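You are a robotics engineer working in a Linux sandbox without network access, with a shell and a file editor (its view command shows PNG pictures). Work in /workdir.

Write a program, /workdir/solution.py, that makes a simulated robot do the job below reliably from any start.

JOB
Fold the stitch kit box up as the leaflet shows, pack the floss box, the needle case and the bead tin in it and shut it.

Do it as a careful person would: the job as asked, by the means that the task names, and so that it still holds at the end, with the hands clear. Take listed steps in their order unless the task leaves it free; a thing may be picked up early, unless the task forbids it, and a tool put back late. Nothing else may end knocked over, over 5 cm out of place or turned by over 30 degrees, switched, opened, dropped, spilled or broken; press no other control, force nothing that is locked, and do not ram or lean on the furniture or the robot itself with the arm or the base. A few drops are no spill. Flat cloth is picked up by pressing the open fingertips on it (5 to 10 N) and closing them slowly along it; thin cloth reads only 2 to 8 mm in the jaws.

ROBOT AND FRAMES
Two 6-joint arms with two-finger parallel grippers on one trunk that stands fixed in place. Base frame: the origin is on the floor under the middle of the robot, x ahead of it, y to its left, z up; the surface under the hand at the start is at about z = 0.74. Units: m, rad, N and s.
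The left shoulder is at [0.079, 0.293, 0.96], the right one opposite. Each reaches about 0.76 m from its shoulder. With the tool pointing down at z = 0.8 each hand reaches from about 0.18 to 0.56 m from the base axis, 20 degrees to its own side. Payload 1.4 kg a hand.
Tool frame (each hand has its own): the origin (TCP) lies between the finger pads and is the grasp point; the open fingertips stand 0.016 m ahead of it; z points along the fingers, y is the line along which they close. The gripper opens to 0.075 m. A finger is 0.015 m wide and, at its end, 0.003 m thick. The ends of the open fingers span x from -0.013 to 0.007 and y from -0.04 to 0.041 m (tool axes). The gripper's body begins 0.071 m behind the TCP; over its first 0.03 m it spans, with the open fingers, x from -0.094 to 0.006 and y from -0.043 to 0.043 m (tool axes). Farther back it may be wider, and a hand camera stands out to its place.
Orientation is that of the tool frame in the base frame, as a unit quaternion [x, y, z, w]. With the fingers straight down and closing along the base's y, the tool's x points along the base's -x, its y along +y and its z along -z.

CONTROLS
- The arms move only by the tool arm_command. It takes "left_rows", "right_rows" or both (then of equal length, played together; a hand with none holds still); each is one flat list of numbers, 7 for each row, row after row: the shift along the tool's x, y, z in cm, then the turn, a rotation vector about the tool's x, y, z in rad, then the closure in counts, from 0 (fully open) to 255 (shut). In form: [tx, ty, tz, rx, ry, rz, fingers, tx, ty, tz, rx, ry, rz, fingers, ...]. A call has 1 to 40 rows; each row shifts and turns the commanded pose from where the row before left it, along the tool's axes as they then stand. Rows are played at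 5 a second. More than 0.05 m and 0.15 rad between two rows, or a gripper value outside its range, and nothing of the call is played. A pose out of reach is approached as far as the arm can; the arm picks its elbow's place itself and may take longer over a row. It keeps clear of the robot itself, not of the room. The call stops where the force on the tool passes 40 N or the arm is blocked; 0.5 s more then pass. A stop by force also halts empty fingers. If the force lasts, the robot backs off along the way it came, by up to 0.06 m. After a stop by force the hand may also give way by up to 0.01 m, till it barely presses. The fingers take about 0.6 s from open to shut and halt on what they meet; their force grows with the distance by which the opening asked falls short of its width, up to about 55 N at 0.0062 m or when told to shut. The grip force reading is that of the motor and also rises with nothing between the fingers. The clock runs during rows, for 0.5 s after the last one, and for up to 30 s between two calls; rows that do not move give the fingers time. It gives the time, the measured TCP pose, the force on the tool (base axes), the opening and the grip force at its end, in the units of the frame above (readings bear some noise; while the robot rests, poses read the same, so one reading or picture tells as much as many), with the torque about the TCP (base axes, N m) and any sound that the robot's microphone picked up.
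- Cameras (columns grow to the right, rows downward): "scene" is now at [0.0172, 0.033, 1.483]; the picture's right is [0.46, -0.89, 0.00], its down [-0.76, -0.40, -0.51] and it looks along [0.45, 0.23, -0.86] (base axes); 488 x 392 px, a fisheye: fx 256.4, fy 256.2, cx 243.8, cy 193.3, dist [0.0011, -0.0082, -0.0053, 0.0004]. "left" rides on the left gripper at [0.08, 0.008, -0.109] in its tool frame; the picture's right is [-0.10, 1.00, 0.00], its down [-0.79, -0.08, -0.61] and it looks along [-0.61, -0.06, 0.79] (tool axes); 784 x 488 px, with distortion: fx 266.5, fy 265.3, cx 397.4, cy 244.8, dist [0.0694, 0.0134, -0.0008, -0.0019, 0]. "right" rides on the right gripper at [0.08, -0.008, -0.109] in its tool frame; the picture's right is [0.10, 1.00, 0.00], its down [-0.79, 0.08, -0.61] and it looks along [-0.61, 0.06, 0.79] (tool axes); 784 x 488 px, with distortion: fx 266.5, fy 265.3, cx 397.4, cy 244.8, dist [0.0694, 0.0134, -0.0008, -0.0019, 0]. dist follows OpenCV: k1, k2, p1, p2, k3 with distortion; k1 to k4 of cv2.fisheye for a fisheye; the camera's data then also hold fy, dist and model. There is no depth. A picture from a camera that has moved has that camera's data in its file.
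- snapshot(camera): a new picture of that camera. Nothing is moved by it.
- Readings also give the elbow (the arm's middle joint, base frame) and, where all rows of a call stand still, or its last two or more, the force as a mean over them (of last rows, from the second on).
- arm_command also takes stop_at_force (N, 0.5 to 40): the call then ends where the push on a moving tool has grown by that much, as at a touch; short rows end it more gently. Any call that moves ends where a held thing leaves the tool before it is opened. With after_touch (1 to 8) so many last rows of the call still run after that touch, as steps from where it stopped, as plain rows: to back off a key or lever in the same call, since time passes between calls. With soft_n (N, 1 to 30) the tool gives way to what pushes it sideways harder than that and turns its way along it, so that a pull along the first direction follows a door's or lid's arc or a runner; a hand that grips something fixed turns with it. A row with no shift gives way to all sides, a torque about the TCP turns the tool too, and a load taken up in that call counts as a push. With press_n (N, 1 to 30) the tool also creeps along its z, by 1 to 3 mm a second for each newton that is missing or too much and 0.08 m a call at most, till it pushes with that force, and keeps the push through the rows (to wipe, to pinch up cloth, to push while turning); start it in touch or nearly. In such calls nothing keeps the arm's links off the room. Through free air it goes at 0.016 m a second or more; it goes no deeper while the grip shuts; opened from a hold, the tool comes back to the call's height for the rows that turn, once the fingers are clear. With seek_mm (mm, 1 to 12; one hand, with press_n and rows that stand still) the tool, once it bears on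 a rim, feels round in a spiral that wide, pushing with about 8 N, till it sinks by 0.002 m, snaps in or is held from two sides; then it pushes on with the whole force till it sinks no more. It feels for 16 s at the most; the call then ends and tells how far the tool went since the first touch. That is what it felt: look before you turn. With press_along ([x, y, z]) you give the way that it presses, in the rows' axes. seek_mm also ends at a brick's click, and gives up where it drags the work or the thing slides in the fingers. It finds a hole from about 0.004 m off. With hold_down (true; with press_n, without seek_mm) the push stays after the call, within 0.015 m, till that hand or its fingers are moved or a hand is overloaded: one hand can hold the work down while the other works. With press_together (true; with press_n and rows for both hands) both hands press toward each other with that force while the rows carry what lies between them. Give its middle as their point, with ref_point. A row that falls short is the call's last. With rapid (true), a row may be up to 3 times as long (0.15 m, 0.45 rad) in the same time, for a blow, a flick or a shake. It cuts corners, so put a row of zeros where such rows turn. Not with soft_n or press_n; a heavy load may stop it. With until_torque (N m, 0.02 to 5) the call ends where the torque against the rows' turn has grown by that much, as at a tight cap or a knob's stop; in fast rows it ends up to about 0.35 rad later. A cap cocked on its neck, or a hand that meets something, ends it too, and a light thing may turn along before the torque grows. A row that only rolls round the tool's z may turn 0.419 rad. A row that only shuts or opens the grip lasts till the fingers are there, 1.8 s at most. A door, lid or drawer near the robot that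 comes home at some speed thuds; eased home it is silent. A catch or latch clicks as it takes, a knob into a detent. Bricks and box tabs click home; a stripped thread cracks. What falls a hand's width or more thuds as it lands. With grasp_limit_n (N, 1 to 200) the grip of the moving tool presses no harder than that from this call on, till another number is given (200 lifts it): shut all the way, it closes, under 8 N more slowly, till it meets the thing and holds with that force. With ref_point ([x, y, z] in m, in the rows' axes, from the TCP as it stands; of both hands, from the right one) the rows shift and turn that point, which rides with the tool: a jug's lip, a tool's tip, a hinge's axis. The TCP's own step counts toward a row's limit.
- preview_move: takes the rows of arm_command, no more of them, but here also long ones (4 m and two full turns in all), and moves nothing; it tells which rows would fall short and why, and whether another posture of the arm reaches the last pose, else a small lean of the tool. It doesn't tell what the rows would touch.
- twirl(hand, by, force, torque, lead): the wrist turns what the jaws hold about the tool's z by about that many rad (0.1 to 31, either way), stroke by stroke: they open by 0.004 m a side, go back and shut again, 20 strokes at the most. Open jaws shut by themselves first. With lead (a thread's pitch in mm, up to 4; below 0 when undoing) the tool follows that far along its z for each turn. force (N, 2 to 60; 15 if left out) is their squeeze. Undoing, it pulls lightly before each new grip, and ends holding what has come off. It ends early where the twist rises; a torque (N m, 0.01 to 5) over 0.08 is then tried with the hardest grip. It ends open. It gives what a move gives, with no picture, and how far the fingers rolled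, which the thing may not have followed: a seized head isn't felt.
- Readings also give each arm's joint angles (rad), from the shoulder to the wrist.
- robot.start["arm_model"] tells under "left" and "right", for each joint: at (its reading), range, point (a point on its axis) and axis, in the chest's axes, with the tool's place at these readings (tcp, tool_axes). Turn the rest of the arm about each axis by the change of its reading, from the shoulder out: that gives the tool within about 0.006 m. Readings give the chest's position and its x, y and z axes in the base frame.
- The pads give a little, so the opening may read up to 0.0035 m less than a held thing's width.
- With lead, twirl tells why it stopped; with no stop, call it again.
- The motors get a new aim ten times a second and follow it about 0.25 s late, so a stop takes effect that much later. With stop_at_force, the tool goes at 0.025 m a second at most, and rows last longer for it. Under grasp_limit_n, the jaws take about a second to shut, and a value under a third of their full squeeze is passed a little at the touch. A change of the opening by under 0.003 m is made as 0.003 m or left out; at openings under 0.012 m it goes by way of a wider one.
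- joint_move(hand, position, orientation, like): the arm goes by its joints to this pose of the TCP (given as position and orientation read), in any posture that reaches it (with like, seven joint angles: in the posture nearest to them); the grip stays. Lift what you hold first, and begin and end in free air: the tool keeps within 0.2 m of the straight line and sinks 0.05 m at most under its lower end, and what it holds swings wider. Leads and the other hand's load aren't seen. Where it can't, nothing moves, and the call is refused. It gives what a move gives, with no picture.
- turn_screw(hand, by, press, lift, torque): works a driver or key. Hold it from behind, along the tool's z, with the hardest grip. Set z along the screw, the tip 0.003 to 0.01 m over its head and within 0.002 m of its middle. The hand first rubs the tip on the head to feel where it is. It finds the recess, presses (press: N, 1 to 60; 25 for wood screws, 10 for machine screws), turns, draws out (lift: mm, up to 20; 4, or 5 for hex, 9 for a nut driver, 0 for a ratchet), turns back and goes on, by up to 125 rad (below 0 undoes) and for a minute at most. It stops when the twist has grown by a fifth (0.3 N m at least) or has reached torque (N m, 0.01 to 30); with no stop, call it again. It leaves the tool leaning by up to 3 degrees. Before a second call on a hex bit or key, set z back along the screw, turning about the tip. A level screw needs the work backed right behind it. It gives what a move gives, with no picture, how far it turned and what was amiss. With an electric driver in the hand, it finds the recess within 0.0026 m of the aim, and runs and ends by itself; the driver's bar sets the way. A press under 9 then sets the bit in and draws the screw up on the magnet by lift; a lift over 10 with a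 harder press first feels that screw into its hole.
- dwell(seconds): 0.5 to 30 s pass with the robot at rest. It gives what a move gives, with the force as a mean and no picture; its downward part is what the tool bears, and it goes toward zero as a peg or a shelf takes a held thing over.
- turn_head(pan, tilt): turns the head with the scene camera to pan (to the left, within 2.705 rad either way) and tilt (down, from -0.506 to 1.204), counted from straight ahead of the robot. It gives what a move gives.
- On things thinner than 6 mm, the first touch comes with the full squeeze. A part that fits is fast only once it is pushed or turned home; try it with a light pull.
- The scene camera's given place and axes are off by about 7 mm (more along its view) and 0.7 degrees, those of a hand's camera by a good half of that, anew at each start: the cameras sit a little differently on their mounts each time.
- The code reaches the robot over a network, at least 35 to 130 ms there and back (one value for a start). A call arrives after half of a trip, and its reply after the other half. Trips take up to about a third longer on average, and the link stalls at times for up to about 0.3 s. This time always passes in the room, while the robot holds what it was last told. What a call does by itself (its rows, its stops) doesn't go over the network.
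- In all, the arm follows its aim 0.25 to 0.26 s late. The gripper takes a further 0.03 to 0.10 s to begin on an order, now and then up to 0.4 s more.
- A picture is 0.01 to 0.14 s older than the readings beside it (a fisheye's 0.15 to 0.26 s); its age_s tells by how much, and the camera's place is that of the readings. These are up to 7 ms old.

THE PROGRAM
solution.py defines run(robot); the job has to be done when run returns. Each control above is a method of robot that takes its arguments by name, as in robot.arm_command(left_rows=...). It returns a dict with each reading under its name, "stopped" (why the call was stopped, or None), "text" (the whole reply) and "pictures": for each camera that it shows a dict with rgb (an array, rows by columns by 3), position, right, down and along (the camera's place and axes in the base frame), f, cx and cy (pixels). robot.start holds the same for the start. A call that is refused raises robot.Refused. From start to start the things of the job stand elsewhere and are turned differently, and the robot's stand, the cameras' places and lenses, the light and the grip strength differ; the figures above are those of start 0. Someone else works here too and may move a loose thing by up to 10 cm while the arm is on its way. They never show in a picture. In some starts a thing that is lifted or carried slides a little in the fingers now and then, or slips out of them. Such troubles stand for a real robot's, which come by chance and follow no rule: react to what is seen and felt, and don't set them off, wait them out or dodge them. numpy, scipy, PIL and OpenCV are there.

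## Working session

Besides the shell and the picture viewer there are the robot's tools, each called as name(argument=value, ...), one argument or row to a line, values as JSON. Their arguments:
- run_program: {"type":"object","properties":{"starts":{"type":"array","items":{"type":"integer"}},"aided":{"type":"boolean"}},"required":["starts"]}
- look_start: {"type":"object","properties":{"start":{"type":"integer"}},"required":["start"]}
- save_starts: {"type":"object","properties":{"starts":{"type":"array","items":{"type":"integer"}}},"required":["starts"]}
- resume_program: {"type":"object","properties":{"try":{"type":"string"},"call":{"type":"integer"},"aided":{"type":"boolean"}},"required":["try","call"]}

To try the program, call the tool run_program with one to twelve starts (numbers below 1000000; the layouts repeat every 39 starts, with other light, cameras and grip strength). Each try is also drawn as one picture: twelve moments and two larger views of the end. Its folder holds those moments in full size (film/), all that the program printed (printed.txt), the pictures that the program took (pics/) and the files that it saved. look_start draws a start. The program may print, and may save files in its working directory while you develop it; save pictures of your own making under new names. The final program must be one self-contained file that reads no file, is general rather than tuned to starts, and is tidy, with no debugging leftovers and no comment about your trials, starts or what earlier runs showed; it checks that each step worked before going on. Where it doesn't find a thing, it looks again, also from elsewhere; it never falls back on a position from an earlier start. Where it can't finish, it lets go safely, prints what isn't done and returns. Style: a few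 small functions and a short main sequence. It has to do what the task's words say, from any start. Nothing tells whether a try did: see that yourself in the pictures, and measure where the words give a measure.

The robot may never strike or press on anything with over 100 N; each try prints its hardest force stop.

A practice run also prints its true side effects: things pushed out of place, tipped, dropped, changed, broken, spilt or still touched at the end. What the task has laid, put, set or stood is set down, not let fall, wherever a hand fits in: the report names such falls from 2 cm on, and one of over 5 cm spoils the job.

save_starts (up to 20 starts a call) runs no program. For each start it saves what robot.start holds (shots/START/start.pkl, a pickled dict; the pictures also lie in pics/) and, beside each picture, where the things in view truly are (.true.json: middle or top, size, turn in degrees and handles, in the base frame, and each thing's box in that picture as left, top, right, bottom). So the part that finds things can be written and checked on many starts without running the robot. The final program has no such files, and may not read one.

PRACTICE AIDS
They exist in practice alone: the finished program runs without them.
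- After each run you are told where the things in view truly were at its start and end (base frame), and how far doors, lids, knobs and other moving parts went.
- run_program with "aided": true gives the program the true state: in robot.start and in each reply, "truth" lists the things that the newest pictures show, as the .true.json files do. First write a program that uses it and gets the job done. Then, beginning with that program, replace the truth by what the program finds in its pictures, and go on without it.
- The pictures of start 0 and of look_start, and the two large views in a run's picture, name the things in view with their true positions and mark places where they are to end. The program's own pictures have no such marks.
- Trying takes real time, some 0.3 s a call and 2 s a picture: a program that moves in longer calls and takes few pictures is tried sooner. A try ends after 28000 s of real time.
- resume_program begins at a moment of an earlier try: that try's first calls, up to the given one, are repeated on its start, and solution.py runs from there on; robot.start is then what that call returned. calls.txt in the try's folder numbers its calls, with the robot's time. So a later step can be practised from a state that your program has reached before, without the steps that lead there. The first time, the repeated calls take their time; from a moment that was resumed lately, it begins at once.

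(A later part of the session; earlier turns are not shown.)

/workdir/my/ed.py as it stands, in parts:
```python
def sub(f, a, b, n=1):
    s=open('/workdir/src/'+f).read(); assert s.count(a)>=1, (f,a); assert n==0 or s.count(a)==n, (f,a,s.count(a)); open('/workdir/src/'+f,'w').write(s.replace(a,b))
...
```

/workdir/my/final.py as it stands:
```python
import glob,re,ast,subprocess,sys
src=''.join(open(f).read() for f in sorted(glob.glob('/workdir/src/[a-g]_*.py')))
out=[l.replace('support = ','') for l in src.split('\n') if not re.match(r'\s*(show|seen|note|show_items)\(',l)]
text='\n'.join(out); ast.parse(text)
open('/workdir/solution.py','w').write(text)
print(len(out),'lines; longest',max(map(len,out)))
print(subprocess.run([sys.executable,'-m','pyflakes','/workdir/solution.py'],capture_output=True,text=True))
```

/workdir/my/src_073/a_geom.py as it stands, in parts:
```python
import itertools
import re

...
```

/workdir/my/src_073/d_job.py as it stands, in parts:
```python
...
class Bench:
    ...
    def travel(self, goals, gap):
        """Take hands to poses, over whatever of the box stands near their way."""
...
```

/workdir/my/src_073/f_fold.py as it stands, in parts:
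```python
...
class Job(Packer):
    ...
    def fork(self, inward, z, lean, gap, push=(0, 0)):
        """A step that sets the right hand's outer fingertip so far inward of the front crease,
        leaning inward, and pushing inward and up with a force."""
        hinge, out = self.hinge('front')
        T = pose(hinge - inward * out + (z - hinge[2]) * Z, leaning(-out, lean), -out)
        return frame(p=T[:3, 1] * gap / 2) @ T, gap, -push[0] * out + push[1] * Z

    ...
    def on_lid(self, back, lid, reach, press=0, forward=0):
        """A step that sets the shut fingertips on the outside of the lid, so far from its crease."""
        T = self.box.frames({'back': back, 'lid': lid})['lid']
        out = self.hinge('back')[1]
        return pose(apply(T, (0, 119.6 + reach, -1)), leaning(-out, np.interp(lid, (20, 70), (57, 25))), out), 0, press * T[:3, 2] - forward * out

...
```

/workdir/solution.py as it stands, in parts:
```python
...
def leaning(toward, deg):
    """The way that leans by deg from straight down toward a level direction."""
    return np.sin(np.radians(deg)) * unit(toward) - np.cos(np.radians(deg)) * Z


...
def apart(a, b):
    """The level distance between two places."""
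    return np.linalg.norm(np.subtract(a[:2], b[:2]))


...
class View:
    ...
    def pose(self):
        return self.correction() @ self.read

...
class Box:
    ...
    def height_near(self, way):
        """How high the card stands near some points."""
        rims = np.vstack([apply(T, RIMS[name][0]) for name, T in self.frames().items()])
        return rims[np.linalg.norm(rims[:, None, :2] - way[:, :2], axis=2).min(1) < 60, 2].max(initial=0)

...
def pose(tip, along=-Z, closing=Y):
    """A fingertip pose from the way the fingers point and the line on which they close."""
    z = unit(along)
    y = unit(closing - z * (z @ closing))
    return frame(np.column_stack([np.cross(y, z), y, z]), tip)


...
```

```bash
cd /workdir; sed -n 1130,1411p solution.py
```

```text
        self.fold_over(hand, name, 150)
        self.let_go(holder, held)
        self.box.folds.update({name: 90, ('front ear', s): -30, ('back ear', s): -30})
        self.look(None, holder, hand, unknown=self.in_work)
        check(self.box.folds[name] > 80, 'the side springs back')

    def swing_ear(self, hand, name, angle):
        """Swing an ear in round its upright crease, with the shut fingers as a peg."""
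        def peg(turn, lift=0, force=0):
            T = self.box.frames()[PANELS[name][0]]
            point, _, out = crease(name)
            root = apply(T, point + name[1] * 113 * X)
            radial, onward = (T[:3, :3] @ polar(out, a) for a in (turn, turn + 90))
            lean = np.degrees(np.arcsin(np.clip((np.linalg.norm(hand.away(root)) - 440) / 186, 0, 0.8)))
            along = leaning(hand.away(root), lean) - 0.3 * hand.side * Y
            return pose(root + 38 * radial - 10 * onward + lift * Z, along, rot(Z, -hand.side * 25 * (root[0] < 330)) @ Y), 0, force * onward

        self.in_work = {name: range(-42, 105, 12)}
        self.travel({hand: peg(-62, 50)[0]}, 0)
        self.look(hand)
        self.go({hand: [peg(-62, 45), peg(-62)] + [peg(a, 0, 2) for a in (-35, -10, 15, 40, 60, *range(85, angle - 10, 25), angle)]}, speed=12)
        T, _, onward = peg(angle, 0, 1)
        lag = (T[:3, 3] - hand.tip()) @ onward
        self.rig.dwell(3.5)
        self.go({hand: [peg(0.75 * angle, 5), peg(0.45 * angle, 15), peg(0.45 * angle, 50)]}, speed=20)
        self.box.folds[name] = 90
        self.look(None, hand, unknown=self.in_work)
        check(lag < 9 and self.box.folds[name] > 50, 'the ear stays out')

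    def fold_front_ear(self, s):
        self.bring(CROSSWISE)
        self.take(self.left, pose((s * 87, 48, 24), leaning(-Y, 30), X))
        self.box.folds['side', s] = 90
        self.swing_ear(self.right, ('front ear', s), 142)
        self.release(self.left)

    def fork(self, inward, z, lean, gap, push=(0, 0)):
        """A step that sets the right hand's outer fingertip so far inward of the front crease,
        leaning inward, and pushing inward and up with a force."""
        hinge, out = self.hinge('front')
        T = pose(hinge - inward * out + (z - hinge[2]) * Z, leaning(-out, lean), -out)
        return frame(p=T[:3, 1] * gap / 2) @ T, gap, -push[0] * out + push[1] * Z

    def raise_front(self, held):
        """Break the front's creases: bend the inner wall up, lift the wall by that bend, and push it upright."""
        folds = self.box.folds
        for _ in range(4):
            if folds['front'] > 30:
                return
            if folds['front'] + folds['top'] < 20:
                self.lift_edge(self.right, self.left, held, 'front', 99.3, LIFT_STRIP)
            elif folds['front'] < 15:
                self.lift_edge(self.right, self.left, held, 'front', 48, LIFT_WALL, 45)
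            self.fold_over(self.right, 'front', 76, 45)
            self.go({self.right: [self.fork(-115, 30, 50, 0), self.fork(-115, 110, 25, 0)]})
            self.look(None, self.left, self.right, unknown=self.in_work)
        check(folds['front'] > 30, 'the front stays flat')

    def roll_front(self):
        """Hold the front wall up with one finger, and roll the inner wall over with the other."""
        for steps in ([(-135, 60, 55, 58), (-115, 14, 55, 58), (-70, 14, 55, 58), (-35, 22, 55, 58, (1, 0)), (-18, 25, 55, 58, (1.5, -1))],
                      [(-9, 25, 48, 56, (2, -2)), (-6, 25, 35, 50, (2, -3)), (-5, 24, 20, 42, (2, -5))],
                      [(-4, 20, 5, 36, (1, -7)), (-3, 8, 0, 33, (0, -9))]):
            self.go({self.right: [self.fork(*step) for step in steps]}, speed=10, turn=5)
        check(self.right.tip()[2] < 30, 'the inner wall does not roll over')

    def hook_tabs(self, held):
        """Squeeze the double wall, draw its foot to the slots with a finger pad, and push it down into them."""
        for gap in (24, 14):
            self.go({self.right: [self.fork(-1.5, 9, 0, gap)]}, speed=3, wait=5, grasp_limit_n=50)
        out = self.hinge('front')[1]
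        for steps in ([(9, 4, 0), (24, 4, 0), (24, 10, 0), (24, 16, 0)], [(20, 16, 8), (16, 16, 14), (12, 13, 16)], [(10, 9, 14), (10, 4, 6)]):
            self.go({self.right: [self.fork(-20, z, -5, 28, (-outward, -down)) for z, outward, down in steps],
                     self.left: [(held, 0, -22 * Z - 0.5 * outward * out) for _, outward, _ in steps]}, speed=5, wait=1)
        self.go({self.right: [self.fork(-12, 12, 0, 34), self.fork(-12, 70, 0, 34)], self.left: [(held, 0, -18 * Z)]}, speed=15)

    def seat_front(self):
        """Press on the top of the double wall to push its tabs home."""
        self.travel({self.right: pose(self.at(0, -67, 77), leaning(Y, 3), -X)}, 30)
        self.look(self.right)
        top = pose(self.at(0, -67, 52), leaning(Y, 3), -X)
        self.go({self.right: [(raised(top, 12), 30), (top, 30), (top, 30, -22 * Z)]}, speed=8, wait=3)
        self.go({self.right: [(top, 30), (raised(top, 40), 30)]})

    def fold_front(self):
        self.bring(CROSSWISE)
        self.in_work = {'front': range(0, 91, 10), 'top': range(0, 91, 15)}
        self.travel({self.right: pose(self.at(0, -170, 100), leaning(Y, 12))}, 20)
        held = self.hold(self.left, 0, 28)
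        if self.box.folds['front'] < 80:
            self.raise_front(held)
            self.roll_front()
        else:
            self.look(self.right)
            self.go({self.right: [self.fork(-8, z, 0, 45) for z in (75, 9)]}, speed=15)
        self.in_work['inner'] = (0, 45, 90)
        self.hook_tabs(held)
        self.let_go(self.left, held)
        self.park(self.left)
        if not self.rig.clicks:
            self.box.scan([self.rig.view(hand) for hand in (None, *self.rig.hands)], self.in_work)
            check(self.box.folds['front'] >= 80, 'the front springs open')
        self.box.folds.update(front=90, top=88, inner=92)
        self.box.folds.update({(name, s): 90 for name in ('side', 'front ear') for s in (-1, 1)})
        self.seat_front()
        check(self.rig.clicks, 'the tabs have not clicked home')

    def fold_back_ear(self, s):
        if apart(self.box.place, CROSSWISE) > 25:
            self.shift(CROSSWISE)
            self.set_free()
        held = self.hold(self.right, 0, -15, 25)
        self.swing_ear(self.left, ('back ear', s), 145 if s > 0 else 168)  # the fingers are broader on their far side
        self.let_go(self.right, held)

    def fold_back(self):
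        """With the box tipped forward, grip lid and flap as one and draw them round the back crease."""
        def grip(back, gap, off=0, tilt=0, pull=0):
            frames = self.box.frames({'back': back, 'base': tilt})
            return frames['lid'] @ pose((0, 235 + off, CARD / 2), -Y, -Z), gap, pull * (frames['lid'][:3, 1] + frames['back'][:3, 2] / 2)

        hand, folds = self.left, self.box.folds
        if folds['lid'] > 15 and folds['back'] < 20:  # the lid has bent instead, as an ear is in the back's way
            for s in (1, -1):
                self.fold_back_ear(s)
        self.in_work = {'back': range(0, 70, 8), 'lid': range(0, 70, 10)}
        self.travel({hand: pose((380, 270, 260), leaning(-Y, 30))}, 60)
        self.shift((420, -20, 20), max(0, 40 - folds['back'] / 2 - folds['lid'] / 2))
        self.go({hand: [grip(folds['back'], 60, 85, folds['base'])]})
        self.look(None, hand, loose={'base': 4, 'back': 2})
        back, tilt = folds['back'], folds['base']
        self.go({hand: [grip(back, 60, 65, tilt), grip(back, 60, 0, tilt), grip(back, 0, 0, tilt)]}, speed=15, wait=5, grasp_limit_n=30)
        check(0.8 < hand.width < 6, 'the lid is not in the fingers')
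        tilts = np.linspace(tilt, 0, 5)[1:]
        self.go({hand: [grip(back + tilt - t, 0, 0, t, 2) for t in tilts],
                 self.right: [(self.box.frames({'base': t})['base'] @ self.grip, 0, -4 * Z) for t in tilts]}, speed=12, turn=4)
        folds['base'] = 0
        self.go({hand: [grip(a, 0, 0, 0, 3) for a in np.linspace(back + tilt, 90 - folds['lid'] * 0.7, 6)[1:]]}, speed=15, turn=5)
        self.rig.dwell(8)
        last = 52 - folds['lid'] / 2
        self.go({hand: [grip(last + 14, 0), grip(last, 0)] + [grip(last, 50, off) for off in (0, 0, 0, 85)]}, speed=20)
        folds['back'] = last - 14
        self.look(None, hand, unknown={'back': range(0, 70, 6)})
        self.look(None, hand, self.right, loose={'back': 20, 'lid': 20})
        check(folds['back'] > 20, 'the back springs flat')

    def fold_wing(self, s):
        """Grip a wing from the lid's end and twist it in round its crease."""
        hand, name = self.left, ('wing', s)

        def grip(turn, gap, off=0):
            return self.box.frames({name: turn})[name] @ pose((s * 111, 212 + off, CARD / 2), rot(Z, -s * 12) @ -Y, -s * Z), gap

        self.in_work = {'back': range(8, 60, 8), name: range(0, 130, 12)}
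        self.go({hand: [(raised(hand.true(), max(0, 240 - hand.tip()[2])), 50)]})
        self.shift((442, -20, 29), max(0, (42 if s > 0 else 60) - self.box.folds['back'] - self.box.folds['lid']))
        start = self.box.folds[name]
        self.go({hand: [grip(start, 60, 75)]})
        self.look(None, hand, loose={'base': 3, 'back': 6, 'lid': 2})
        self.go({hand: [grip(start, 60, 40), grip(start, 60), grip(start, 0)]}, speed=15, wait=5, grasp_limit_n=30)
        check(0.8 < hand.width < 6, 'the wing is not in the fingers')
        self.go({hand: [grip(a, 0) for a in np.linspace(start, 160, 12)[1:]]}, speed=10, turn=6)
        self.rig.dwell(9)
        self.go({hand: [grip(a, 0) for a in (140, 120, 100, 90)] + [grip(90, 25)] * 3 + [grip(90, 25, 75)]}, speed=20)
        self.box.folds[name] = 90
        self.look(None, hand, loose={'back': 6, 'lid': 2}, unknown={name: range(0, 130, 6)})
        check(self.box.folds[name] > 82, 'the wing springs back')

    def fold_flap(self):
        """Grip the flap and turn it in round its crease while the lid goes down."""
        def grip(back, turn, gap, off=0):
            return self.box.frames({'back': back, 'flap': turn})['flap'] @ pose((-30, 265 + off, CARD / 2), -Y, -Z), gap

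        hand, start = self.left, self.box.folds['flap']
        self.in_work = {'back': range(8, 60, 8), 'flap': range(0, 110, 12)}
        self.travel({hand: pose((380, 250, 260), leaning(-Y, 30))}, 50)
        self.shift((385, 45, 0))
        self.go({hand: [grip(self.box.folds['back'], start, 50, 55)]})
        self.look(None, hand, loose={'back': 6, 'lid': 2})
        back = self.box.folds['back']
        self.go({hand: [grip(back, start, 50, 40), grip(back, start, 50), grip(back, start, 0)]}, speed=15, wait=5, grasp_limit_n=30)
        check(0.8 < hand.width < 6, 'the flap is not in the fingers')
        self.go({hand: [grip(*folds, 0) for folds in np.linspace((back, start), (15, 128), 11)[1:]]}, speed=10, turn=6)
        self.rig.dwell(9)
        self.go({hand: [grip(*folds, 0) for folds in ((22, 108), (30, 92), (38, 78))] + [grip(38, 78, 40)] * 3 + [grip(38, 78, 40, 60)]}, speed=20)
        self.box.folds.update(back=26, flap=74)
        self.look(None, hand, loose={'back': 8, 'lid': 2}, unknown={'flap': range(0, 110, 6)})
        check(self.box.folds['flap'] > 60, 'the flap springs back')
        self.stand_aside(hand)

    def on_lid(self, back, lid, reach, press=0, forward=0):
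        """A step that sets the shut fingertips on the outside of the lid, so far from its crease."""
        T = self.box.frames({'back': back, 'lid': lid})['lid']
        out = self.hinge('back')[1]
        return pose(apply(T, (0, 119.6 + reach, -1)), leaning(-out, np.interp(lid, (20, 70), (57, 25))), out), 0, press * T[:3, 2] - forward * out

    def steer_flap(self):
        """Push the back wall up and the lid over, while a finger on the front wall steers the flap in."""
        def horn(lean):
            return self.fork(-1.5, 37, lean, np.interp(lean, (17, 42), (19, 23)), (2, -1))

        hand, guide = self.rig.hands
        if apart(self.box.place, PACKING) > 25:
            self.shift(PACKING)
            self.set_free()
        self.take(guide, pose((0, -68, 35)))
        held, out = flat_frame(*self.box.place) @ pose((0, -68, 35)), self.hinge('back')[1]
        self.go({hand: [(pose((380, 330, 200), leaning(-Y, 30)), 0), self.on_lid(25, 0, 190)]}, speed=40)
        self.look(None, guide, loose={'back': 10})
        self.go({hand: [self.on_lid(back, 0, reach) for back, reach in ((4, 165), (5, 117), (25, 112), (40, 102), (55, 85))]}, speed=20)
        self.go({hand: [self.on_lid(70, 0, 82), self.on_lid(90, 0, 82, 1), self.on_lid(90, 12, 82, 2), self.on_lid(90, 24, 80, 2.5)], guide: [(held, 0, -4 * Z + out)]}, speed=12)
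        self.go({guide: [self.fork(-1.5, 35, 0, 23, (2, -1))] * 2 + [horn(42)]}, speed=8, turn=5)
        for lean, low_enough, pushes in ((42, 92, ((40, 2.5), (56, 2.5), (58, 3.5), (60, 4.5), (62, 6))), (17, 65, ((66, 5), (76, 7), (78, 10), (78, 13)))):
            self.go({guide: [horn(lean)]}, speed=6, turn=3)
            for lid, press in pushes:
                if hand.tip()[2] > low_enough:
                    self.go({hand: [self.on_lid(90, lid, 80, press, 2 * (lid > 50))]}, speed=6, turn=3)
        check(hand.tip()[2] < 68, 'the lid does not go down')
        self.go({guide: [self.fork(-3, 38, 17, 19), self.fork(-10, 62, 17, 19), self.fork(-30, 75, 25, 19)], hand: [self.on_lid(90, 80, 80, 6, 1)]}, speed=8)

    def shut_lid(self):
        """Bring the lid down with its flap inside the front wall, and press it home."""
        hand, folds = self.left, self.box.folds
        self.in_work = {'back': range(10, 95, 10), 'lid': range(0, 100, 10)}
        if folds['back'] + folds['lid'] < 150:
            self.steer_flap()
        else:
            self.travel({hand: self.on_lid(90, 60, 80)[0]}, 0)
        for press in (3, 4.5, 6, 8, 11):
            if hand.tip()[2] > 50:
                self.go({hand: [self.on_lid(90, 90, 80, press, 1)]}, speed=3, wait=1)
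        self.go({hand: [self.on_lid(90, 90, 80), (raised(self.on_lid(90, 90, 80)[0], 70), 0)]}, speed=10)
        self.rig.dwell(2)
        folds.update(back=90, lid=90, flap=90)
        self.look(None, self.right, loose={'back': 3}, unknown={'lid': range(0, 100, 5)})
        check(folds['lid'] > 84, 'the lid springs open')


# ---------------------------------------------------------------- the job
def steps(job):
    floss_box, needle_case, bead_tin = job.items
    return [('look over the table', job.survey),
            ('make room', job.clear_place),
            ('fold up the left side', job.fold_side, -1),
            ('fold up the right side', job.fold_side, 1),
            ('fold in the right front ear', job.fold_front_ear, 1),
            ('fold in the left front ear', job.fold_front_ear, -1),
            ('fold the front over the ears', job.fold_front),
            ('fold in the right back ear', job.fold_back_ear, 1),
            ('fold in the left back ear', job.fold_back_ear, -1),
            ('fold up the back', job.fold_back),
            ('fold in the right wing', job.fold_wing, 1),
            ('fold in the left wing', job.fold_wing, -1),
            ('fold in the flap', job.fold_flap),
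            ('pack the floss box', job.pack, floss_box),
            ('pack the needle case', job.pack, needle_case),
            ('pack the bead tin', job.pack, bead_tin),
            ('shut the lid', job.shut_lid)]


def attempt(job, what, step, *arguments):
    """Do a step; after a setback let go, look for the box and begin the step again."""
    for again in range(4):
        try:
            if again:
                job.recover()
            step(*arguments)
            job.in_work = {}
            return True
        except (Setback, job.rig.robot.Refused) as trouble:
            print(f'Setback ({what}): {trouble}')
    return False


def run(robot):
    job = Job(robot)
    to_do = steps(job)
    while to_do and attempt(job, *to_do[0]):
        to_do.pop(0)
    attempt(job, 'take the hands clear', job.withdraw)
    print('Not done: ' + '; '.join(step[0] for step in to_do) if to_do else 'The box is folded, packed and shut.')
```

```bash
cd /workdir; cat > my/lint.py <<'E'
import ast,collections
src=open('/workdir/solution.py').read(); t=ast.parse(src)
for f in ast.walk(t):
    if isinstance(f,ast.FunctionDef):
        st=collections.Counter(n.id for n in ast.walk(f) if isinstance(n,ast.Name) and isinstance(n.ctx,ast.Store))
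        ld={n.id for n in ast.walk(f) if isinstance(n,ast.Name) and isinstance(n.ctx,ast.Load)}
        un=[n for n in st if n not in ld and n!='_']+[a.arg for a in f.args.args if a.arg not in ld and a.arg!='self']
        if un: print('unused in',f.name,un)
names=collections.Counter([n.id for n in ast.walk(t) if isinstance(n,ast.Name) and isinstance(n.ctx,ast.Load)]+[n.attr for n in ast.walk(t) if isinstance(n,ast.Attribute) and isinstance(n.ctx,ast.Load)])
for f in ast.walk(t):
    if isinstance(f,(ast.FunctionDef,ast.ClassDef)) and not names[f.name] and f.name not in('run','__init__'): print('never used',f.name)
    if isinstance(f,ast.Attribute) and isinstance(f.ctx,ast.Store) and not names[f.attr]: print('attr never read',f.attr)
for n in t.body:
    if isinstance(n,ast.Assign):
        for x in ast.walk(n.targets[0]):
            if isinstance(x,ast.Name) and not names[x.id]: print('const unused',x.id)
L=src.split('\n')
print('long',[(i+1,len(l)) for i,l in enumerate(L) if len(l)>150])
print(sorted([(f.end_lineno-f.lineno+1,f.name) for f in ast.walk(t) if isinstance(f,ast.FunctionDef)])[-10:])
E
python3 my/lint.py; grep -n "open(\|pickle\|truth\|imwrite\|print(" solution.py; ls runs | tail -5; cat my/r.sh
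```

```text
long [(722, 155), (804, 169), (1340, 178), (1342, 156), (1348, 157)]
[(23, 'find'), (23, 'steer_flap'), (24, '__init__'), (24, 'fit'), (25, 'make_panels'), (26, 'pack'), (29, 'lift_edge'), (30, 'fold_back'), (31, 'outline_offsets'), (35, 'play')]
1400:            print(f'Setback ({what}): {trouble}')
1410:    print('Not done: ' + '; '.join(step[0] for step in to_do) if to_do else 'The box is folded, packed and shut.')
073_start150
073_start151
073_start153
073_start154
073_start155
#!/bin/bash
# r.sh RUN_startK/sN|None LAST [SNAP [FIRST [EXP]]]
cd /workdir; R=None; [ "$1" = auto ] && R="'auto'"; [ "$1" != None -a "$1" != auto ] && R="'/workdir/$(ls runs/$1.pkl)'"
(cat src/[a-g]_*.py src/dbg.py; echo "RESUME=$R; LAST=${2:-16}; SNAP=${3:-1}; FIRST=${4:-None}"; cat src/harness.py $5) > solution.py; python3 -m pyflakes solution.py 2>/dev/null; python3 -c "import ast;ast.parse(open('solution.py').read())"
```

View /workdir/start0/pics/000_scene.png

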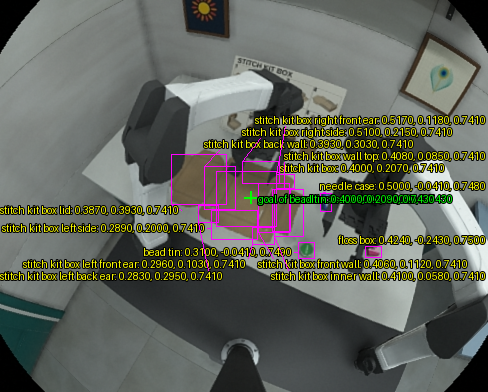

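```bash
cd /workdir; cat my/ed.py; cat > /tmp/e.py <<'E'
exec(open('/workdir/my/ed.py').read())
sub('a_geom.py','import itertools\n','''"""Folds the stitch kit box from its flat blank, packs it and shuts it.

A model of the blank, with one angle for each crease, is fitted to the cameras' pictures before
and after each step. The fits also tell how far each hand is from where it is read.
"""
import itertools
''')
E
python3 /tmp/e.py; head -12 src/a_geom.py; awk 'length>140{print FILENAME":"FNR": "length}' src/[a-g]_*.py; awk 'length>150' solution.py
```

```text
def sub(f, a, b, n=1):
    s=open('/workdir/src/'+f).read(); assert s.count(a)>=1, (f,a); assert n==0 or s.count(a)==n, (f,a,s.count(a)); open('/workdir/src/'+f,'w').write(s.replace(a,b))
def cut(f, a, b, new):
    s=open('/workdir/src/'+f).read(); i=s.index(a); j=s.index(b,i) if b else len(s); open('/workdir/src/'+f,'w').write(s[:i]+new+s[j:])
"""Folds the stitch kit box from its flat blank, packs it and shuts it.

A model of the blank, with one angle for each crease, is fitted to the cameras' pictures before
and after each step. The fits also tell how far each hand is from where it is read.
"""
import itertools
import re

import cv2
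import numpy as np
from scipy.optimize import least_squares
from scipy.spatial.transform import Rotation
src/a_geom.py:108: 150
src/c_arm.py:65: 145
src/c_arm.py:212: 148
src/d_job.py:39: 141
src/d_job.py:47: 155
src/d_job.py:129: 142
src/d_job.py:132: 169
src/e_items.py:59: 150
src/e_items.py:73: 149
src/e_items.py:107: 147
src/f_fold.py:65: 150
src/f_fold.py:92: 141
src/f_fold.py:97: 143
src/f_fold.py:151: 143
src/f_fold.py:273: 147
src/f_fold.py:283: 146
src/f_fold.py:300: 178
src/f_fold.py:304: 156
src/f_fold.py:311: 157
        self.travel({hand: pose(spot[0] + max(150, self.box.height_near(spot) + 40) * Z, leaning(-Y * hand.side, 10)) for hand, spot in spots.items()}, 75)
        self.go({hand: [(track[0], 0), (track[0], 0, -5 * Z)] + [(B, 0, -5 * Z + 3.5 * (B - A)[:3, 3] / (apart(A[:, 3], B[:, 3]) + 1)) for A, B in zip(track, track[1:])]
        self.go({hand: [self.on_lid(70, 0, 82), self.on_lid(90, 0, 82, 1), self.on_lid(90, 12, 82, 2), self.on_lid(90, 24, 80, 2.5)], guide: [(held, 0, -4 * Z + out)]}, speed=12)
        for lean, low_enough, pushes in ((42, 92, ((40, 2.5), (56, 2.5), (58, 3.5), (60, 4.5), (62, 6))), (17, 65, ((66, 5), (76, 7), (78, 10), (78, 13)))):
        self.go({guide: [self.fork(-3, 38, 17, 19), self.fork(-10, 62, 17, 19), self.fork(-30, 75, 25, 19)], hand: [self.on_lid(90, 80, 80, 6, 1)]}, speed=8)
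```

```bash
cd /workdir; cat > /tmp/e.py <<'E'
exec(open('/workdir/my/ed.py').read())
sub('d_job.py','''        self.travel({hand: pose(spot[0] + max(150, self.box.height_near(spot) + 40) * Z, leaning(-Y * hand.side, 10)) for hand, spot in spots.items()}, 75)
''','''        self.travel({hand: pose(spot[0] + max(150, self.box.height_near(spot) + 40) * Z, leaning(-Y * hand.side, 10))
                     for hand, spot in spots.items()}, 75)
''')
sub('d_job.py','''[(track[0], 0), (track[0], 0, -5 * Z)] + [(B, 0, -5 * Z + 3.5 * (B - A)[:3, 3] / (apart(A[:, 3], B[:, 3]) + 1)) for A, B in zip(track, track[1:])]
''','''[(track[0], 0), (track[0], 0, -5 * Z)]
                 + [(B, 0, -5 * Z + 3.5 * (B - A)[:3, 3] / (apart(A[:, 3], B[:, 3]) + 1)) for A, B in zip(track, track[1:])]
''')
sub('f_fold.py','''self.on_lid(90, 24, 80, 2.5)], guide: [(held''','''self.on_lid(90, 24, 80, 2.5)],
                 guide: [(held''')
sub('f_fold.py','''(60, 4.5), (62, 6))), (17, 65,''','''(60, 4.5), (62, 6))),
                                         (17, 65,''')
sub('f_fold.py','''self.fork(-30, 75, 25, 19)], hand: [self''','''self.fork(-30, 75, 25, 19)],
                 hand: [self''')
E
python3 /tmp/e.py; python3 my/final.py | head -1; python3 my/lint.py; md5sum solution.py; cp solution.py my/final_074.py; for s in 1014 1015 1016 1017 1018 1019 1021 1035 1037 1039 1042 1043; do echo -n "$s:$((s%39)) "; done
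```

```text
1421 lines; longest 150
long []
[(23, 'find'), (24, '__init__'), (24, 'fit'), (25, 'make_panels'), (26, 'pack'), (26, 'steer_flap'), (29, 'lift_edge'), (30, 'fold_back'), (31, 'outline_offsets'), (35, 'play')]
127e7f2ed8f6e8c9159480f12ef704f1  solution.py
1014:0 1015:1 1016:2 1017:3 1018:4 1019:5 1021:7 1035:21 1037:23 1039:25 1042:28 1043:29 
```

run_program(
  starts=[1014,1015,1016,1017,1018,1019,1021,1035,1037,1039,1042,1043],
  aided=false,
)

```text
start 1014: the program ran to its end; ended at 775 s after 368 calls; force stops 0; side effects: none; picture: runs/074_start1014/film.png
truly, at the start (base frame, m): stitch kit box middle [0.4, 0.207, 0.741], turned 4.0 degrees; floss box middle [0.424, -0.243, 0.75], turned 23.0 degrees; stitch kit box inside top [0.4, 0.209, 0.743], turned 4.0 degrees; needle case middle [0.5, -0.041, 0.748], turned -158.0 degrees; bead tin middle [0.31, -0.041, 0.749], turned 11.0 degrees; stitch kit box left front ear middle [0.296, 0.103, 0.741], turned to -0.0 degrees (shut 90.0, open 0.0); stitch kit box left side middle [0.289, 0.2, 0.741], turned to 0.0 degrees (shut 90.0, open 0.0); stitch kit box front wall middle [0.406, 0.112, 0.741], turned to -0.0 degrees (shut 90.0, open 0.0); stitch kit box wall top middle [0.408, 0.085, 0.741], turned to -0.0 degrees (shut 90.0, open 0.0); stitch kit box left back ear middle [0.283, 0.295, 0.741], turned to 0.0 degrees (shut 90.0, open 0.0); stitch kit box inner wall middle [0.41, 0.058, 0.741], turned to 0.0 degrees (shut 90.0, open 0.0); stitch kit box back wall middle [0.393, 0.303, 0.741], turned to -0.0 degrees (shut 90.0, open 0.0); stitch kit box right front ear middle [0.517, 0.118, 0.741], turned to -0.0 degrees (shut 90.0, open 0.0); stitch kit box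 right side middle [0.51, 0.215, 0.741], turned to 0.0 degrees (shut 90.0, open 0.0); stitch kit box left lid wing middle [0.287, 0.389, 0.741], turned to 0.0 degrees (shut 90.0, open 0.0); stitch kit box lid middle [0.387, 0.393, 0.741], turned to 0.0 degrees (shut 90.0, open 0.0)
truly, at the end (base frame, m): stitch kit box middle [0.4, -0.022, 0.741], turned 9.0 degrees; stitch kit box inside top [0.4, -0.021, 0.743], turned 9.0 degrees; stitch kit box wall top middle [0.412, -0.09, 0.79], turned to 84.7 degrees (shut 90.0, open 0.0); stitch kit box front wall middle [0.412, -0.093, 0.766], turned to 89.4 degrees (shut 90.0, open 0.0); stitch kit box inner wall middle [0.411, -0.086, 0.766], turned to 94.4 degrees (shut 90.0, open 0.0); stitch kit box lid flap middle [0.41, -0.082, 0.77], turned to 87.4 degrees (shut 90.0, open 0.0); stitch kit box back wall middle [0.388, 0.049, 0.766], turned to 87.5 degrees (shut 90.0, open 0.0); stitch kit box left back ear middle [0.33, 0.035, 0.766], turned to 91.3 degrees (shut 90.0, open 0.0); stitch kit box left side middle [0.315, -0.036, 0.766], turned to 89.6 degrees (shut 90.0, open 0.0); stitch kit box left lid wing middle [0.319, -0.032, 0.772], turned to 91.9 degrees (shut 90.0, open 0.0); stitch kit box right back ear middle [0.448, 0.054, 0.766], turned to 91.3 degrees (shut 90.0, open 0.0); stitch kit box lid middle [0.399, -0.015, 0.79], turned to 92.3 degrees (shut 90.0, open 0.0); stitch kit box right lid wing middle [0.48, -0.005, 0.772], turned to 93.3 degrees (shut 90.0, open 0.0); stitch kit box right side middle [0.486, -0.008, 0.766], turned to 89.6 degrees (shut 90.0, open 0.0); leaflet middle [0.727, 0.243, 0.873], turned -89.0 degrees
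truly, parts that move: stitch kit box left front ear turns from 90 (shut) to 0 (open) degrees: -0 at the start, -69.1 to 150.8 on the way, 89.6 at the end; stitch kit box left side turns from 90 (shut) to 0 (open) degrees: 0 at the start, 0 to 158 on the way, 89.6 at the end; stitch kit box front wall turns from 90 (shut) to 0 (open) degrees: -0 at the start, -0 to 90.5 on the way, 89.4 at the end; stitch kit box wall top turns from 90 (shut) to 0 (open) degrees: -0 at the start, -0 to 97.5 on the way, 84.7 at the end; stitch kit box left back ear turns from 90 (shut) to 0 (open) degrees: 0 at the start, -69.1 to 172 on the way, 91.3 at the end; stitch kit box inner wall turns from 90 (shut) to 0 (open) degrees: 0 at the start, -0.7 to 109.5 on the way, 94.4 at the end; stitch kit box back wall turns from 90 (shut) to 0 (open) degrees: -0 at the start, -1.3 to 90.8 on the way, 87.5 at the end; stitch kit box right front ear turns from 90 (shut) to 0 (open) degrees: -0 at the start, -60.4 to 150.8 on the way, 89.6 at the end
The box is folded, packed and shut.

start 1015: the program ran to its end; ended at 661 s after 306 calls; force stops 0; side effects: none; picture: runs/074_start1015/film.png
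truly, at the start (base frame, m): stitch kit box middle [0.372, 0.085, 0.741], turned -22.0 degrees; floss box middle [0.577, -0.222, 0.75], turned 142.0 degrees; stitch kit box inside top [0.372, 0.086, 0.743], turned -22.0 degrees; needle case middle [0.286, -0.151, 0.748], turned 163.0 degrees; bead tin middle [0.451, -0.123, 0.749], turned -140.0 degrees; stitch kit box left side middle [0.269, 0.127, 0.741], turned to 0.0 degrees (shut 90.0, open 0.0); stitch kit box left back ear middle [0.306, 0.215, 0.741], turned to 0.0 degrees (shut 90.0, open 0.0); stitch kit box left front ear middle [0.232, 0.037, 0.741], turned to -0.0 degrees (shut 90.0, open 0.0); stitch kit box back wall middle [0.408, 0.173, 0.741], turned to -0.0 degrees (shut 90.0, open 0.0); stitch kit box front wall middle [0.335, -0.004, 0.741], turned to -0.0 degrees (shut 90.0, open 0.0); stitch kit box inner wall middle [0.314, -0.054, 0.741], turned to 0.0 degrees (shut 90.0, open 0.0); stitch kit box wall top middle [0.325, -0.029, 0.741], turned to -0.0 degrees (shut 90.0, open 0.0); stitch kit box right side middle [0.474, 0.043, 0.741], turned to 0.0 degrees (shut 90.0, open 0.0); stitch kit box left lid wing middle [0.351, 0.298, 0.741], turned to 0.0 degrees (shut 90.0, open 0.0); stitch kit box lid middle [0.443, 0.257, 0.741], turned to 0.0 degrees (shut 90.0, open 0.0); stitch kit box right front ear middle [0.437, -0.047, 0.741], turned to -0.0 degrees (shut 90.0, open 0.0)
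truly, at the end (base frame, m): stitch kit box middle [0.39, 0.113, 0.742], turned 0.0 degrees; floss box middle [0.508, -0.366, 0.75], turned 171.0 degrees; stitch kit box inside top [0.39, 0.115, 0.743], turned 0.0 degrees; needle case middle [0.327, -0.368, 0.748], turned 166.0 degrees; bead tin middle [0.362, -0.478, 0.749], turned 165.0 degrees; stitch kit box left back ear middle [0.296, 0.207, 0.765], turned to -13.1 degrees (shut 90.0, open 0.0); stitch kit box left lid wing middle [0.289, 0.302, 0.742], turned to 0.0 degrees (shut 90.0, open 0.0); stitch kit box lid middle [0.389, 0.299, 0.742], turned to 0.2 degrees (shut 90.0, open 0.0); stitch kit box back wall middle [0.389, 0.209, 0.742], turned to -0.1 degrees (shut 90.0, open 0.0); stitch kit box left side middle [0.302, 0.113, 0.766], turned to 87.1 degrees (shut 90.0, open 0.0); stitch kit box lid flap middle [0.389, 0.385, 0.742], turned to -0.7 degrees (shut 90.0, open 0.0); stitch kit box right back ear middle [0.487, 0.207, 0.765], turned to -20.4 degrees (shut 90.0, open 0.0); stitch kit box right lid wing middle [0.489, 0.302, 0.742], turned to 0.3 degrees (shut 90.0, open 0.0); stitch kit box right side middle [0.477, 0.113, 0.766], turned to 87.0 degrees (shut 90.0, open 0.0); stitch kit box left front ear middle [0.331, 0.043, 0.767], turned to 86.5 degrees (shut 90.0, open 0.0); stitch kit box right front ear middle [0.449, 0.04, 0.767], turned to 80.7 degrees (shut 90.0, open 0.0)
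truly, parts that move: stitch kit box left side turns from 90 (shut) to 0 (open) degrees: 0 at the start, 0 to 147.2 on the way, 87.1 at the end; stitch kit box left back ear turns from 90 (shut) to 0 (open) degrees: 0 at the start, -29.7 to 0.2 on the way, -13.1 at the end; stitch kit box left front ear turns from 90 (shut) to 0 (open) degrees: -0 at the start, -29.7 to 158.2 on the way, 86.5 at the end; stitch kit box back wall turns from 90 (shut) to 0 (open) degrees: -0 at the start, -6.8 to 6.7 on the way, -0.1 at the end; stitch kit box front wall turns from 90 (shut) to 0 (open) degrees: -0 at the start, -0 to 90.5 on the way, 20.3 at the end; stitch kit box inner wall turns from 90 (shut) to 0 (open) degrees: 0 at the start, -0.2 to 111.3 on the way, 66.1 at the end; stitch kit box wall top turns from 90 (shut) to 0 (open) degrees: -0 at the start, -0 to 97.5 on the way, 31.2 at the end; stitch kit box right side turns from 90 (shut) to 0 (open) degrees: 0 at the start, 0 to 151.3 on the way, 87 at the end
Setback (fold the front over the ears): the front springs open
Setback (fold the front over the ears): the front springs open
Setback (fold the front over the ears): the tabs have not clicked home
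Setback (fold the front over the ears): the tabs have not clicked home
Not done: fold the front over the ears; fold in the right back ear; fold in the left back ear; fold up the back; fold in the right wing; fold in the left wing; fold in the flap; pack the floss box; pack the needle case; pack the bead tin; shut the lid

start 1016: the program ran to its end; ended at 810 s after 382 calls; force stops 0; side effects: none; picture: runs/074_start1016/film.png
truly, at the start (base frame, m): stitch kit box middle [0.344, 0.082, 0.741], turned 1.0 degrees; floss box middle [0.55, -0.066, 0.75], turned 106.0 degrees; stitch kit box inside top [0.344, 0.084, 0.743], turned 1.0 degrees; needle case middle [0.501, -0.22, 0.748], turned -105.0 degrees; bead tin middle [0.312, -0.303, 0.749], turned 79.0 degrees; stitch kit box left side middle [0.233, 0.081, 0.741], turned to -0.0 degrees (shut 90.0, open 0.0); stitch kit box left front ear middle [0.235, -0.017, 0.741], turned to -0.0 degrees (shut 90.0, open 0.0); stitch kit box front wall middle [0.345, -0.014, 0.741], turned to -0.0 degrees (shut 90.0, open 0.0); stitch kit box left back ear middle [0.232, 0.176, 0.741], turned to 0.0 degrees (shut 90.0, open 0.0); stitch kit box wall top middle [0.346, -0.041, 0.741], turned to -0.0 degrees (shut 90.0, open 0.0); stitch kit box back wall middle [0.343, 0.178, 0.741], turned to -0.0 degrees (shut 90.0, open 0.0); stitch kit box inner wall middle [0.346, -0.068, 0.741], turned to 0.0 degrees (shut 90.0, open 0.0); stitch kit box right side middle [0.455, 0.084, 0.741], turned to 0.0 degrees (shut 90.0, open 0.0); stitch kit box right front ear middle [0.456, -0.014, 0.741], turned to -0.0 degrees (shut 90.0, open 0.0); stitch kit box left lid wing middle [0.241, 0.27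, 0.741], turned to 0.0 degrees (shut 90.0, open 0.0); stitch kit box right back ear middle [0.453, 0.179, 0.741], turned to 0.0 degrees (shut 90.0, open 0.0)
truly, at the end (base frame, m): stitch kit box middle [0.393, -0.015, 0.741], turned 10.0 degrees; stitch kit box inside top [0.393, -0.013, 0.743], turned 10.0 degrees; stitch kit box wall top middle [0.405, -0.083, 0.79], turned to 84.4 degrees (shut 90.0, open 0.0); stitch kit box front wall middle [0.405, -0.086, 0.766], turned to 89.4 degrees (shut 90.0, open 0.0); stitch kit box inner wall middle [0.404, -0.079, 0.767], turned to 94.7 degrees (shut 90.0, open 0.0); stitch kit box lid flap middle [0.403, -0.074, 0.768], turned to 86.2 degrees (shut 90.0, open 0.0); stitch kit box back wall middle [0.381, 0.057, 0.766], turned to 87.4 degrees (shut 90.0, open 0.0); stitch kit box left back ear middle [0.323, 0.042, 0.765], turned to 89.6 degrees (shut 90.0, open 0.0); stitch kit box right back ear middle [0.44, 0.062, 0.765], turned to 89.4 degrees (shut 90.0, open 0.0); stitch kit box left side middle [0.308, -0.03, 0.766], turned to 90.9 degrees (shut 90.0, open 0.0); stitch kit box left lid wing middle [0.312, -0.024, 0.77], turned to 91.7 degrees (shut 90.0, open 0.0); stitch kit box lid middle [0.392, -0.008, 0.788], turned to 93.4 degrees (shut 90.0, open 0.0); stitch kit box right lid wing middle [0.473, 0.003, 0.77], turned to 92.5 degrees (shut 90.0, open 0.0); stitch kit box right side middle [0.479, -0.001, 0.766], turned to 90.0 degrees (shut 90.0, open 0.0)
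truly, parts that move: stitch kit box left side turns from 90 (shut) to 0 (open) degrees: -0 at the start, -0 to 157.3 on the way, 90.9 at the end; stitch kit box left front ear turns from 90 (shut) to 0 (open) degrees: -0 at the start, -66.3 to 152.4 on the way, 89.6 at the end; stitch kit box front wall turns from 90 (shut) to 0 (open) degrees: -0 at the start, -0.1 to 90.6 on the way, 89.4 at the end; stitch kit box left back ear turns from 90 (shut) to 0 (open) degrees: 0 at the start, -66.3 to 172 on the way, 89.6 at the end; stitch kit box wall top turns from 90 (shut) to 0 (open) degrees: -0 at the start, -0.1 to 97.5 on the way, 84.4 at the end; stitch kit box back wall turns from 90 (shut) to 0 (open) degrees: -0 at the start, -1 to 90.8 on the way, 87.4 at the end; stitch kit box inner wall turns from 90 (shut) to 0 (open) degrees: 0 at the start, 0 to 109.6 on the way, 94.7 at the end; stitch kit box right side turns from 90 (shut) to 0 (open) degrees: 0 at the start, 0 to 158.2 on the way, 90 at the end
Setback (fold the front over the ears): the box is not seen where it was
The box is folded, packed and shut.

start 1017: the program ran to its end; ended at 784 s after 367 calls; force stops 0; side effects: none; picture: runs/074_start1017/film.png
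truly, at the start (base frame, m): stitch kit box middle [0.391, 0.101, 0.741], turned -38.0 degrees; floss box middle [0.485, -0.161, 0.75], turned -98.0 degrees; stitch kit box inside top [0.392, 0.103, 0.743], turned -38.0 degrees; needle case middle [0.32, -0.216, 0.748], turned 121.0 degrees; bead tin middle [0.4, -0.18, 0.749], turned -167.0 degrees; stitch kit box left side middle [0.303, 0.169, 0.741], turned to 0.0 degrees (shut 90.0, open 0.0); stitch kit box left front ear middle [0.244, 0.092, 0.741], turned to -0.0 degrees (shut 90.0, open 0.0); stitch kit box front wall middle [0.332, 0.026, 0.741], turned to -0.0 degrees (shut 90.0, open 0.0); stitch kit box wall top middle [0.315, 0.004, 0.741], turned to -0.0 degrees (shut 90.0, open 0.0); stitch kit box inner wall middle [0.299, -0.017, 0.741], turned to 0.0 degrees (shut 90.0, open 0.0); stitch kit box left back ear middle [0.362, 0.244, 0.741], turned to 0.0 degrees (shut 90.0, open 0.0); stitch kit box back wall middle [0.449, 0.177, 0.741], turned to -0.0 degrees (shut 90.0, open 0.0); stitch kit box right side middle [0.478, 0.034, 0.741], turned to 0.0 degrees (shut 90.0, open 0.0); stitch kit box right front ear middle [0.419, -0.043, 0.741], turned to -0.0 degrees (shut 90.0, open 0.0); stitch kit box right back ear middle [0.536, 0.109, 0.741], turned to 0.0 degrees (shut 90.0, open 0.0); stitch kit box left lid wing middle [0.427, 0.312, 0.741], turned to 0.0 degrees (shut 90.0, open 0.0)
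truly, at the end (base frame, m): stitch kit box middle [0.402, -0.023, 0.741], turned 9.0 degrees; stitch kit box inside top [0.401, -0.021, 0.743], turned 9.0 degrees; stitch kit box wall top middle [0.413, -0.09, 0.79], turned to 84.7 degrees (shut 90.0, open 0.0); stitch kit box front wall middle [0.413, -0.094, 0.766], turned to 89.4 degrees (shut 90.0, open 0.0); stitch kit box inner wall middle [0.412, -0.087, 0.766], turned to 94.4 degrees (shut 90.0, open 0.0); stitch kit box lid flap middle [0.411, -0.082, 0.77], turned to 87.2 degrees (shut 90.0, open 0.0); stitch kit box back wall middle [0.39, 0.049, 0.766], turned to 87.4 degrees (shut 90.0, open 0.0); stitch kit box left back ear middle [0.332, 0.035, 0.766], turned to 90.1 degrees (shut 90.0, open 0.0); stitch kit box left side middle [0.316, -0.036, 0.766], turned to 89.9 degrees (shut 90.0, open 0.0); stitch kit box left lid wing middle [0.32, -0.032, 0.772], turned to 91.1 degrees (shut 90.0, open 0.0); stitch kit box right back ear middle [0.45, 0.054, 0.766], turned to 89.9 degrees (shut 90.0, open 0.0); stitch kit box lid middle [0.401, -0.016, 0.79], turned to 92.4 degrees (shut 90.0, open 0.0); stitch kit box right lid wing middle [0.481, -0.006, 0.772], turned to 94.1 degrees (shut 90.0, open 0.0); stitch kit box right side middle [0.487, -0.009, 0.766], turned to 89.8 degrees (shut 90.0, open 0.0)
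truly, parts that move: stitch kit box left side turns from 90 (shut) to 0 (open) degrees: 0 at the start, 0 to 154.6 on the way, 89.9 at the end; stitch kit box left front ear turns from 90 (shut) to 0 (open) degrees: -0 at the start, -57.7 to 153.5 on the way, 89.6 at the end; stitch kit box front wall turns from 90 (shut) to 0 (open) degrees: -0 at the start, -0.1 to 90.6 on the way, 89.4 at the end; stitch kit box wall top turns from 90 (shut) to 0 (open) degrees: -0 at the start, -0 to 97.6 on the way, 84.7 at the end; stitch kit box inner wall turns from 90 (shut) to 0 (open) degrees: 0 at the start, -0.5 to 109.7 on the way, 94.4 at the end; stitch kit box left back ear turns from 90 (shut) to 0 (open) degrees: 0 at the start, -57.6 to 172 on the way, 90.1 at the end; stitch kit box back wall turns from 90 (shut) to 0 (open) degrees: -0 at the start, -0.9 to 90.8 on the way, 87.4 at the end; stitch kit box right side turns from 90 (shut) to 0 (open) degrees: 0 at the start, 0 to 150.9 on the way, 89.8 at the end
The box is folded, packed and shut.

start 1018: the program ran to its end; ended at 757 s after 362 calls; force stops 0; side effects: none; picture: runs/074_start1018/film.png
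truly, at the start (base frame, m): stitch kit box middle [0.436, 0.048, 0.741], turned -1.0 degrees; floss box middle [0.277, -0.214, 0.75], turned 67.0 degrees; stitch kit box inside top [0.436, 0.05, 0.743], turned -1.0 degrees; needle case middle [0.373, -0.355, 0.748], turned 9.0 degrees; bead tin middle [0.365, -0.244, 0.749], turned 149.0 degrees; stitch kit box left side middle [0.325, 0.05, 0.741], turned to 0.0 degrees (shut 90.0, open 0.0); stitch kit box left front ear middle [0.323, -0.047, 0.741], turned to -0.0 degrees (shut 90.0, open 0.0); stitch kit box left back ear middle [0.327, 0.145, 0.741], turned to 0.0 degrees (shut 90.0, open 0.0); stitch kit box front wall middle [0.434, -0.047, 0.741], turned to -0.0 degrees (shut 90.0, open 0.0); stitch kit box wall top middle [0.433, -0.075, 0.741], turned to -0.0 degrees (shut 90.0, open 0.0); stitch kit box back wall middle [0.437, 0.144, 0.741], turned to -0.0 degrees (shut 90.0, open 0.0); stitch kit box inner wall middle [0.433, -0.102, 0.741], turned to 0.0 degrees (shut 90.0, open 0.0); stitch kit box left lid wing middle [0.339, 0.239, 0.741], turned to 0.0 degrees (shut 90.0, open 0.0); stitch kit box lid middle [0.439, 0.235, 0.741], turned to -0.0 degrees (shut 90.0, open 0.0); stitch kit box right side middle [0.546, 0.046, 0.741], turned to 0.0 degrees (shut 90.0, open 0.0); stitch kit box right front ear middle [0.544, -0.051, 0.741], turned to -0.0 degrees (shut 90.0, open 0.0)
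truly, at the end (base frame, m): stitch kit box middle [0.396, -0.011, 0.741], turned 10.0 degrees; stitch kit box inside top [0.396, -0.01, 0.743], turned 10.0 degrees; stitch kit box wall top middle [0.409, -0.079, 0.79], turned to 85.6 degrees (shut 90.0, open 0.0); stitch kit box front wall middle [0.409, -0.082, 0.766], turned to 89.4 degrees (shut 90.0, open 0.0); stitch kit box inner wall middle [0.408, -0.075, 0.766], turned to 93.5 degrees (shut 90.0, open 0.0); stitch kit box lid flap middle [0.407, -0.07, 0.763], turned to 84.5 degrees (shut 90.0, open 0.0); stitch kit box back wall middle [0.383, 0.06, 0.766], turned to 87.6 degrees (shut 90.0, open 0.0); stitch kit box left back ear middle [0.326, 0.045, 0.765], turned to 90.1 degrees (shut 90.0, open 0.0); stitch kit box right back ear middle [0.443, 0.067, 0.766], turned to 89.6 degrees (shut 90.0, open 0.0); stitch kit box left side middle [0.311, -0.027, 0.766], turned to 90.1 degrees (shut 90.0, open 0.0); stitch kit box left lid wing middle [0.316, -0.021, 0.768], turned to 92.1 degrees (shut 90.0, open 0.0); stitch kit box lid middle [0.395, -0.004, 0.786], turned to 95.1 degrees (shut 90.0, open 0.0); stitch kit box right lid wing middle [0.475, 0.008, 0.768], turned to 93.1 degrees (shut 90.0, open 0.0); stitch kit box right side middle [0.482, 0.004, 0.766], turned to 89.7 degrees (shut 90.0, open 0.0)
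truly, parts that move: stitch kit box left side turns from 90 (shut) to 0 (open) degrees: 0 at the start, 0 to 148.3 on the way, 90.1 at the end; stitch kit box left front ear turns from 90 (shut) to 0 (open) degrees: -0 at the start, -34.5 to 151.5 on the way, 89.6 at the end; stitch kit box left back ear turns from 90 (shut) to 0 (open) degrees: 0 at the start, -34.4 to 172 on the way, 90.1 at the end; stitch kit box front wall turns from 90 (shut) to 0 (open) degrees: -0 at the start, -0 to 90.8 on the way, 89.4 at the end; stitch kit box wall top turns from 90 (shut) to 0 (open) degrees: -0 at the start, -0 to 97.5 on the way, 85.6 at the end; stitch kit box back wall turns from 90 (shut) to 0 (open) degrees: -0 at the start, -1.8 to 90.7 on the way, 87.6 at the end; stitch kit box inner wall turns from 90 (shut) to 0 (open) degrees: 0 at the start, 0 to 108 on the way, 93.5 at the end; stitch kit box left lid wing turns from 90 (shut) to 0 (open) degrees: 0 at the start, 0 to 155.9 on the way, 92.1 at the end
Setback (pack the bead tin): stopped in row 7 (right hand): the held thing left the tool; the commanded pose is now the measured one
Setback (pack the bead tin): the item has slipped out
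The box is folded, packed and shut.

start 1019: the program ran to its end; ended at 864 s after 398 calls; force stops 0; side effects: none; picture: runs/074_start1019/film.png
truly, at the start (base frame, m): stitch kit box middle [0.474, 0.173, 0.741], turned 39.0 degrees; floss box middle [0.518, -0.09, 0.75], turned 1.0 degrees; stitch kit box inside top [0.473, 0.175, 0.743], turned 39.0 degrees; needle case middle [0.69, 0.024, 0.748], turned 83.0 degrees; bead tin middle [0.361, -0.033, 0.749], turned -153.0 degrees; stitch kit box left back ear middle [0.328, 0.178, 0.741], turned to 0.0 degrees (shut 90.0, open 0.0); stitch kit box left lid wing middle [0.277, 0.257, 0.741], turned to 0.0 degrees (shut 90.0, open 0.0); stitch kit box back wall middle [0.414, 0.248, 0.741], turned to -0.0 degrees (shut 90.0, open 0.0); stitch kit box lid middle [0.357, 0.318, 0.741], turned to -0.0 degrees (shut 90.0, open 0.0); stitch kit box left side middle [0.388, 0.104, 0.741], turned to 0.0 degrees (shut 90.0, open 0.0); stitch kit box lid flap middle [0.302, 0.385, 0.741], turned to 0.0 degrees (shut 90.0, open 0.0); stitch kit box left front ear middle [0.45, 0.028, 0.741], turned to -0.0 degrees (shut 90.0, open 0.0); stitch kit box right back ear middle [0.5, 0.317, 0.741], turned to 0.0 degrees (shut 90.0, open 0.0); stitch kit box right lid wing middle [0.432, 0.383, 0.741], turned to 0.0 degrees (shut 90.0, open 0.0); stitch kit box right side middle [0.56, 0.243, 0.741], turned to -0.0 degrees (shut 90.0, open 0.0); stitch kit box front wall middle [0.535, 0.099, 0.741], turned to -0.0 degrees (shut 90.0, open 0.0)
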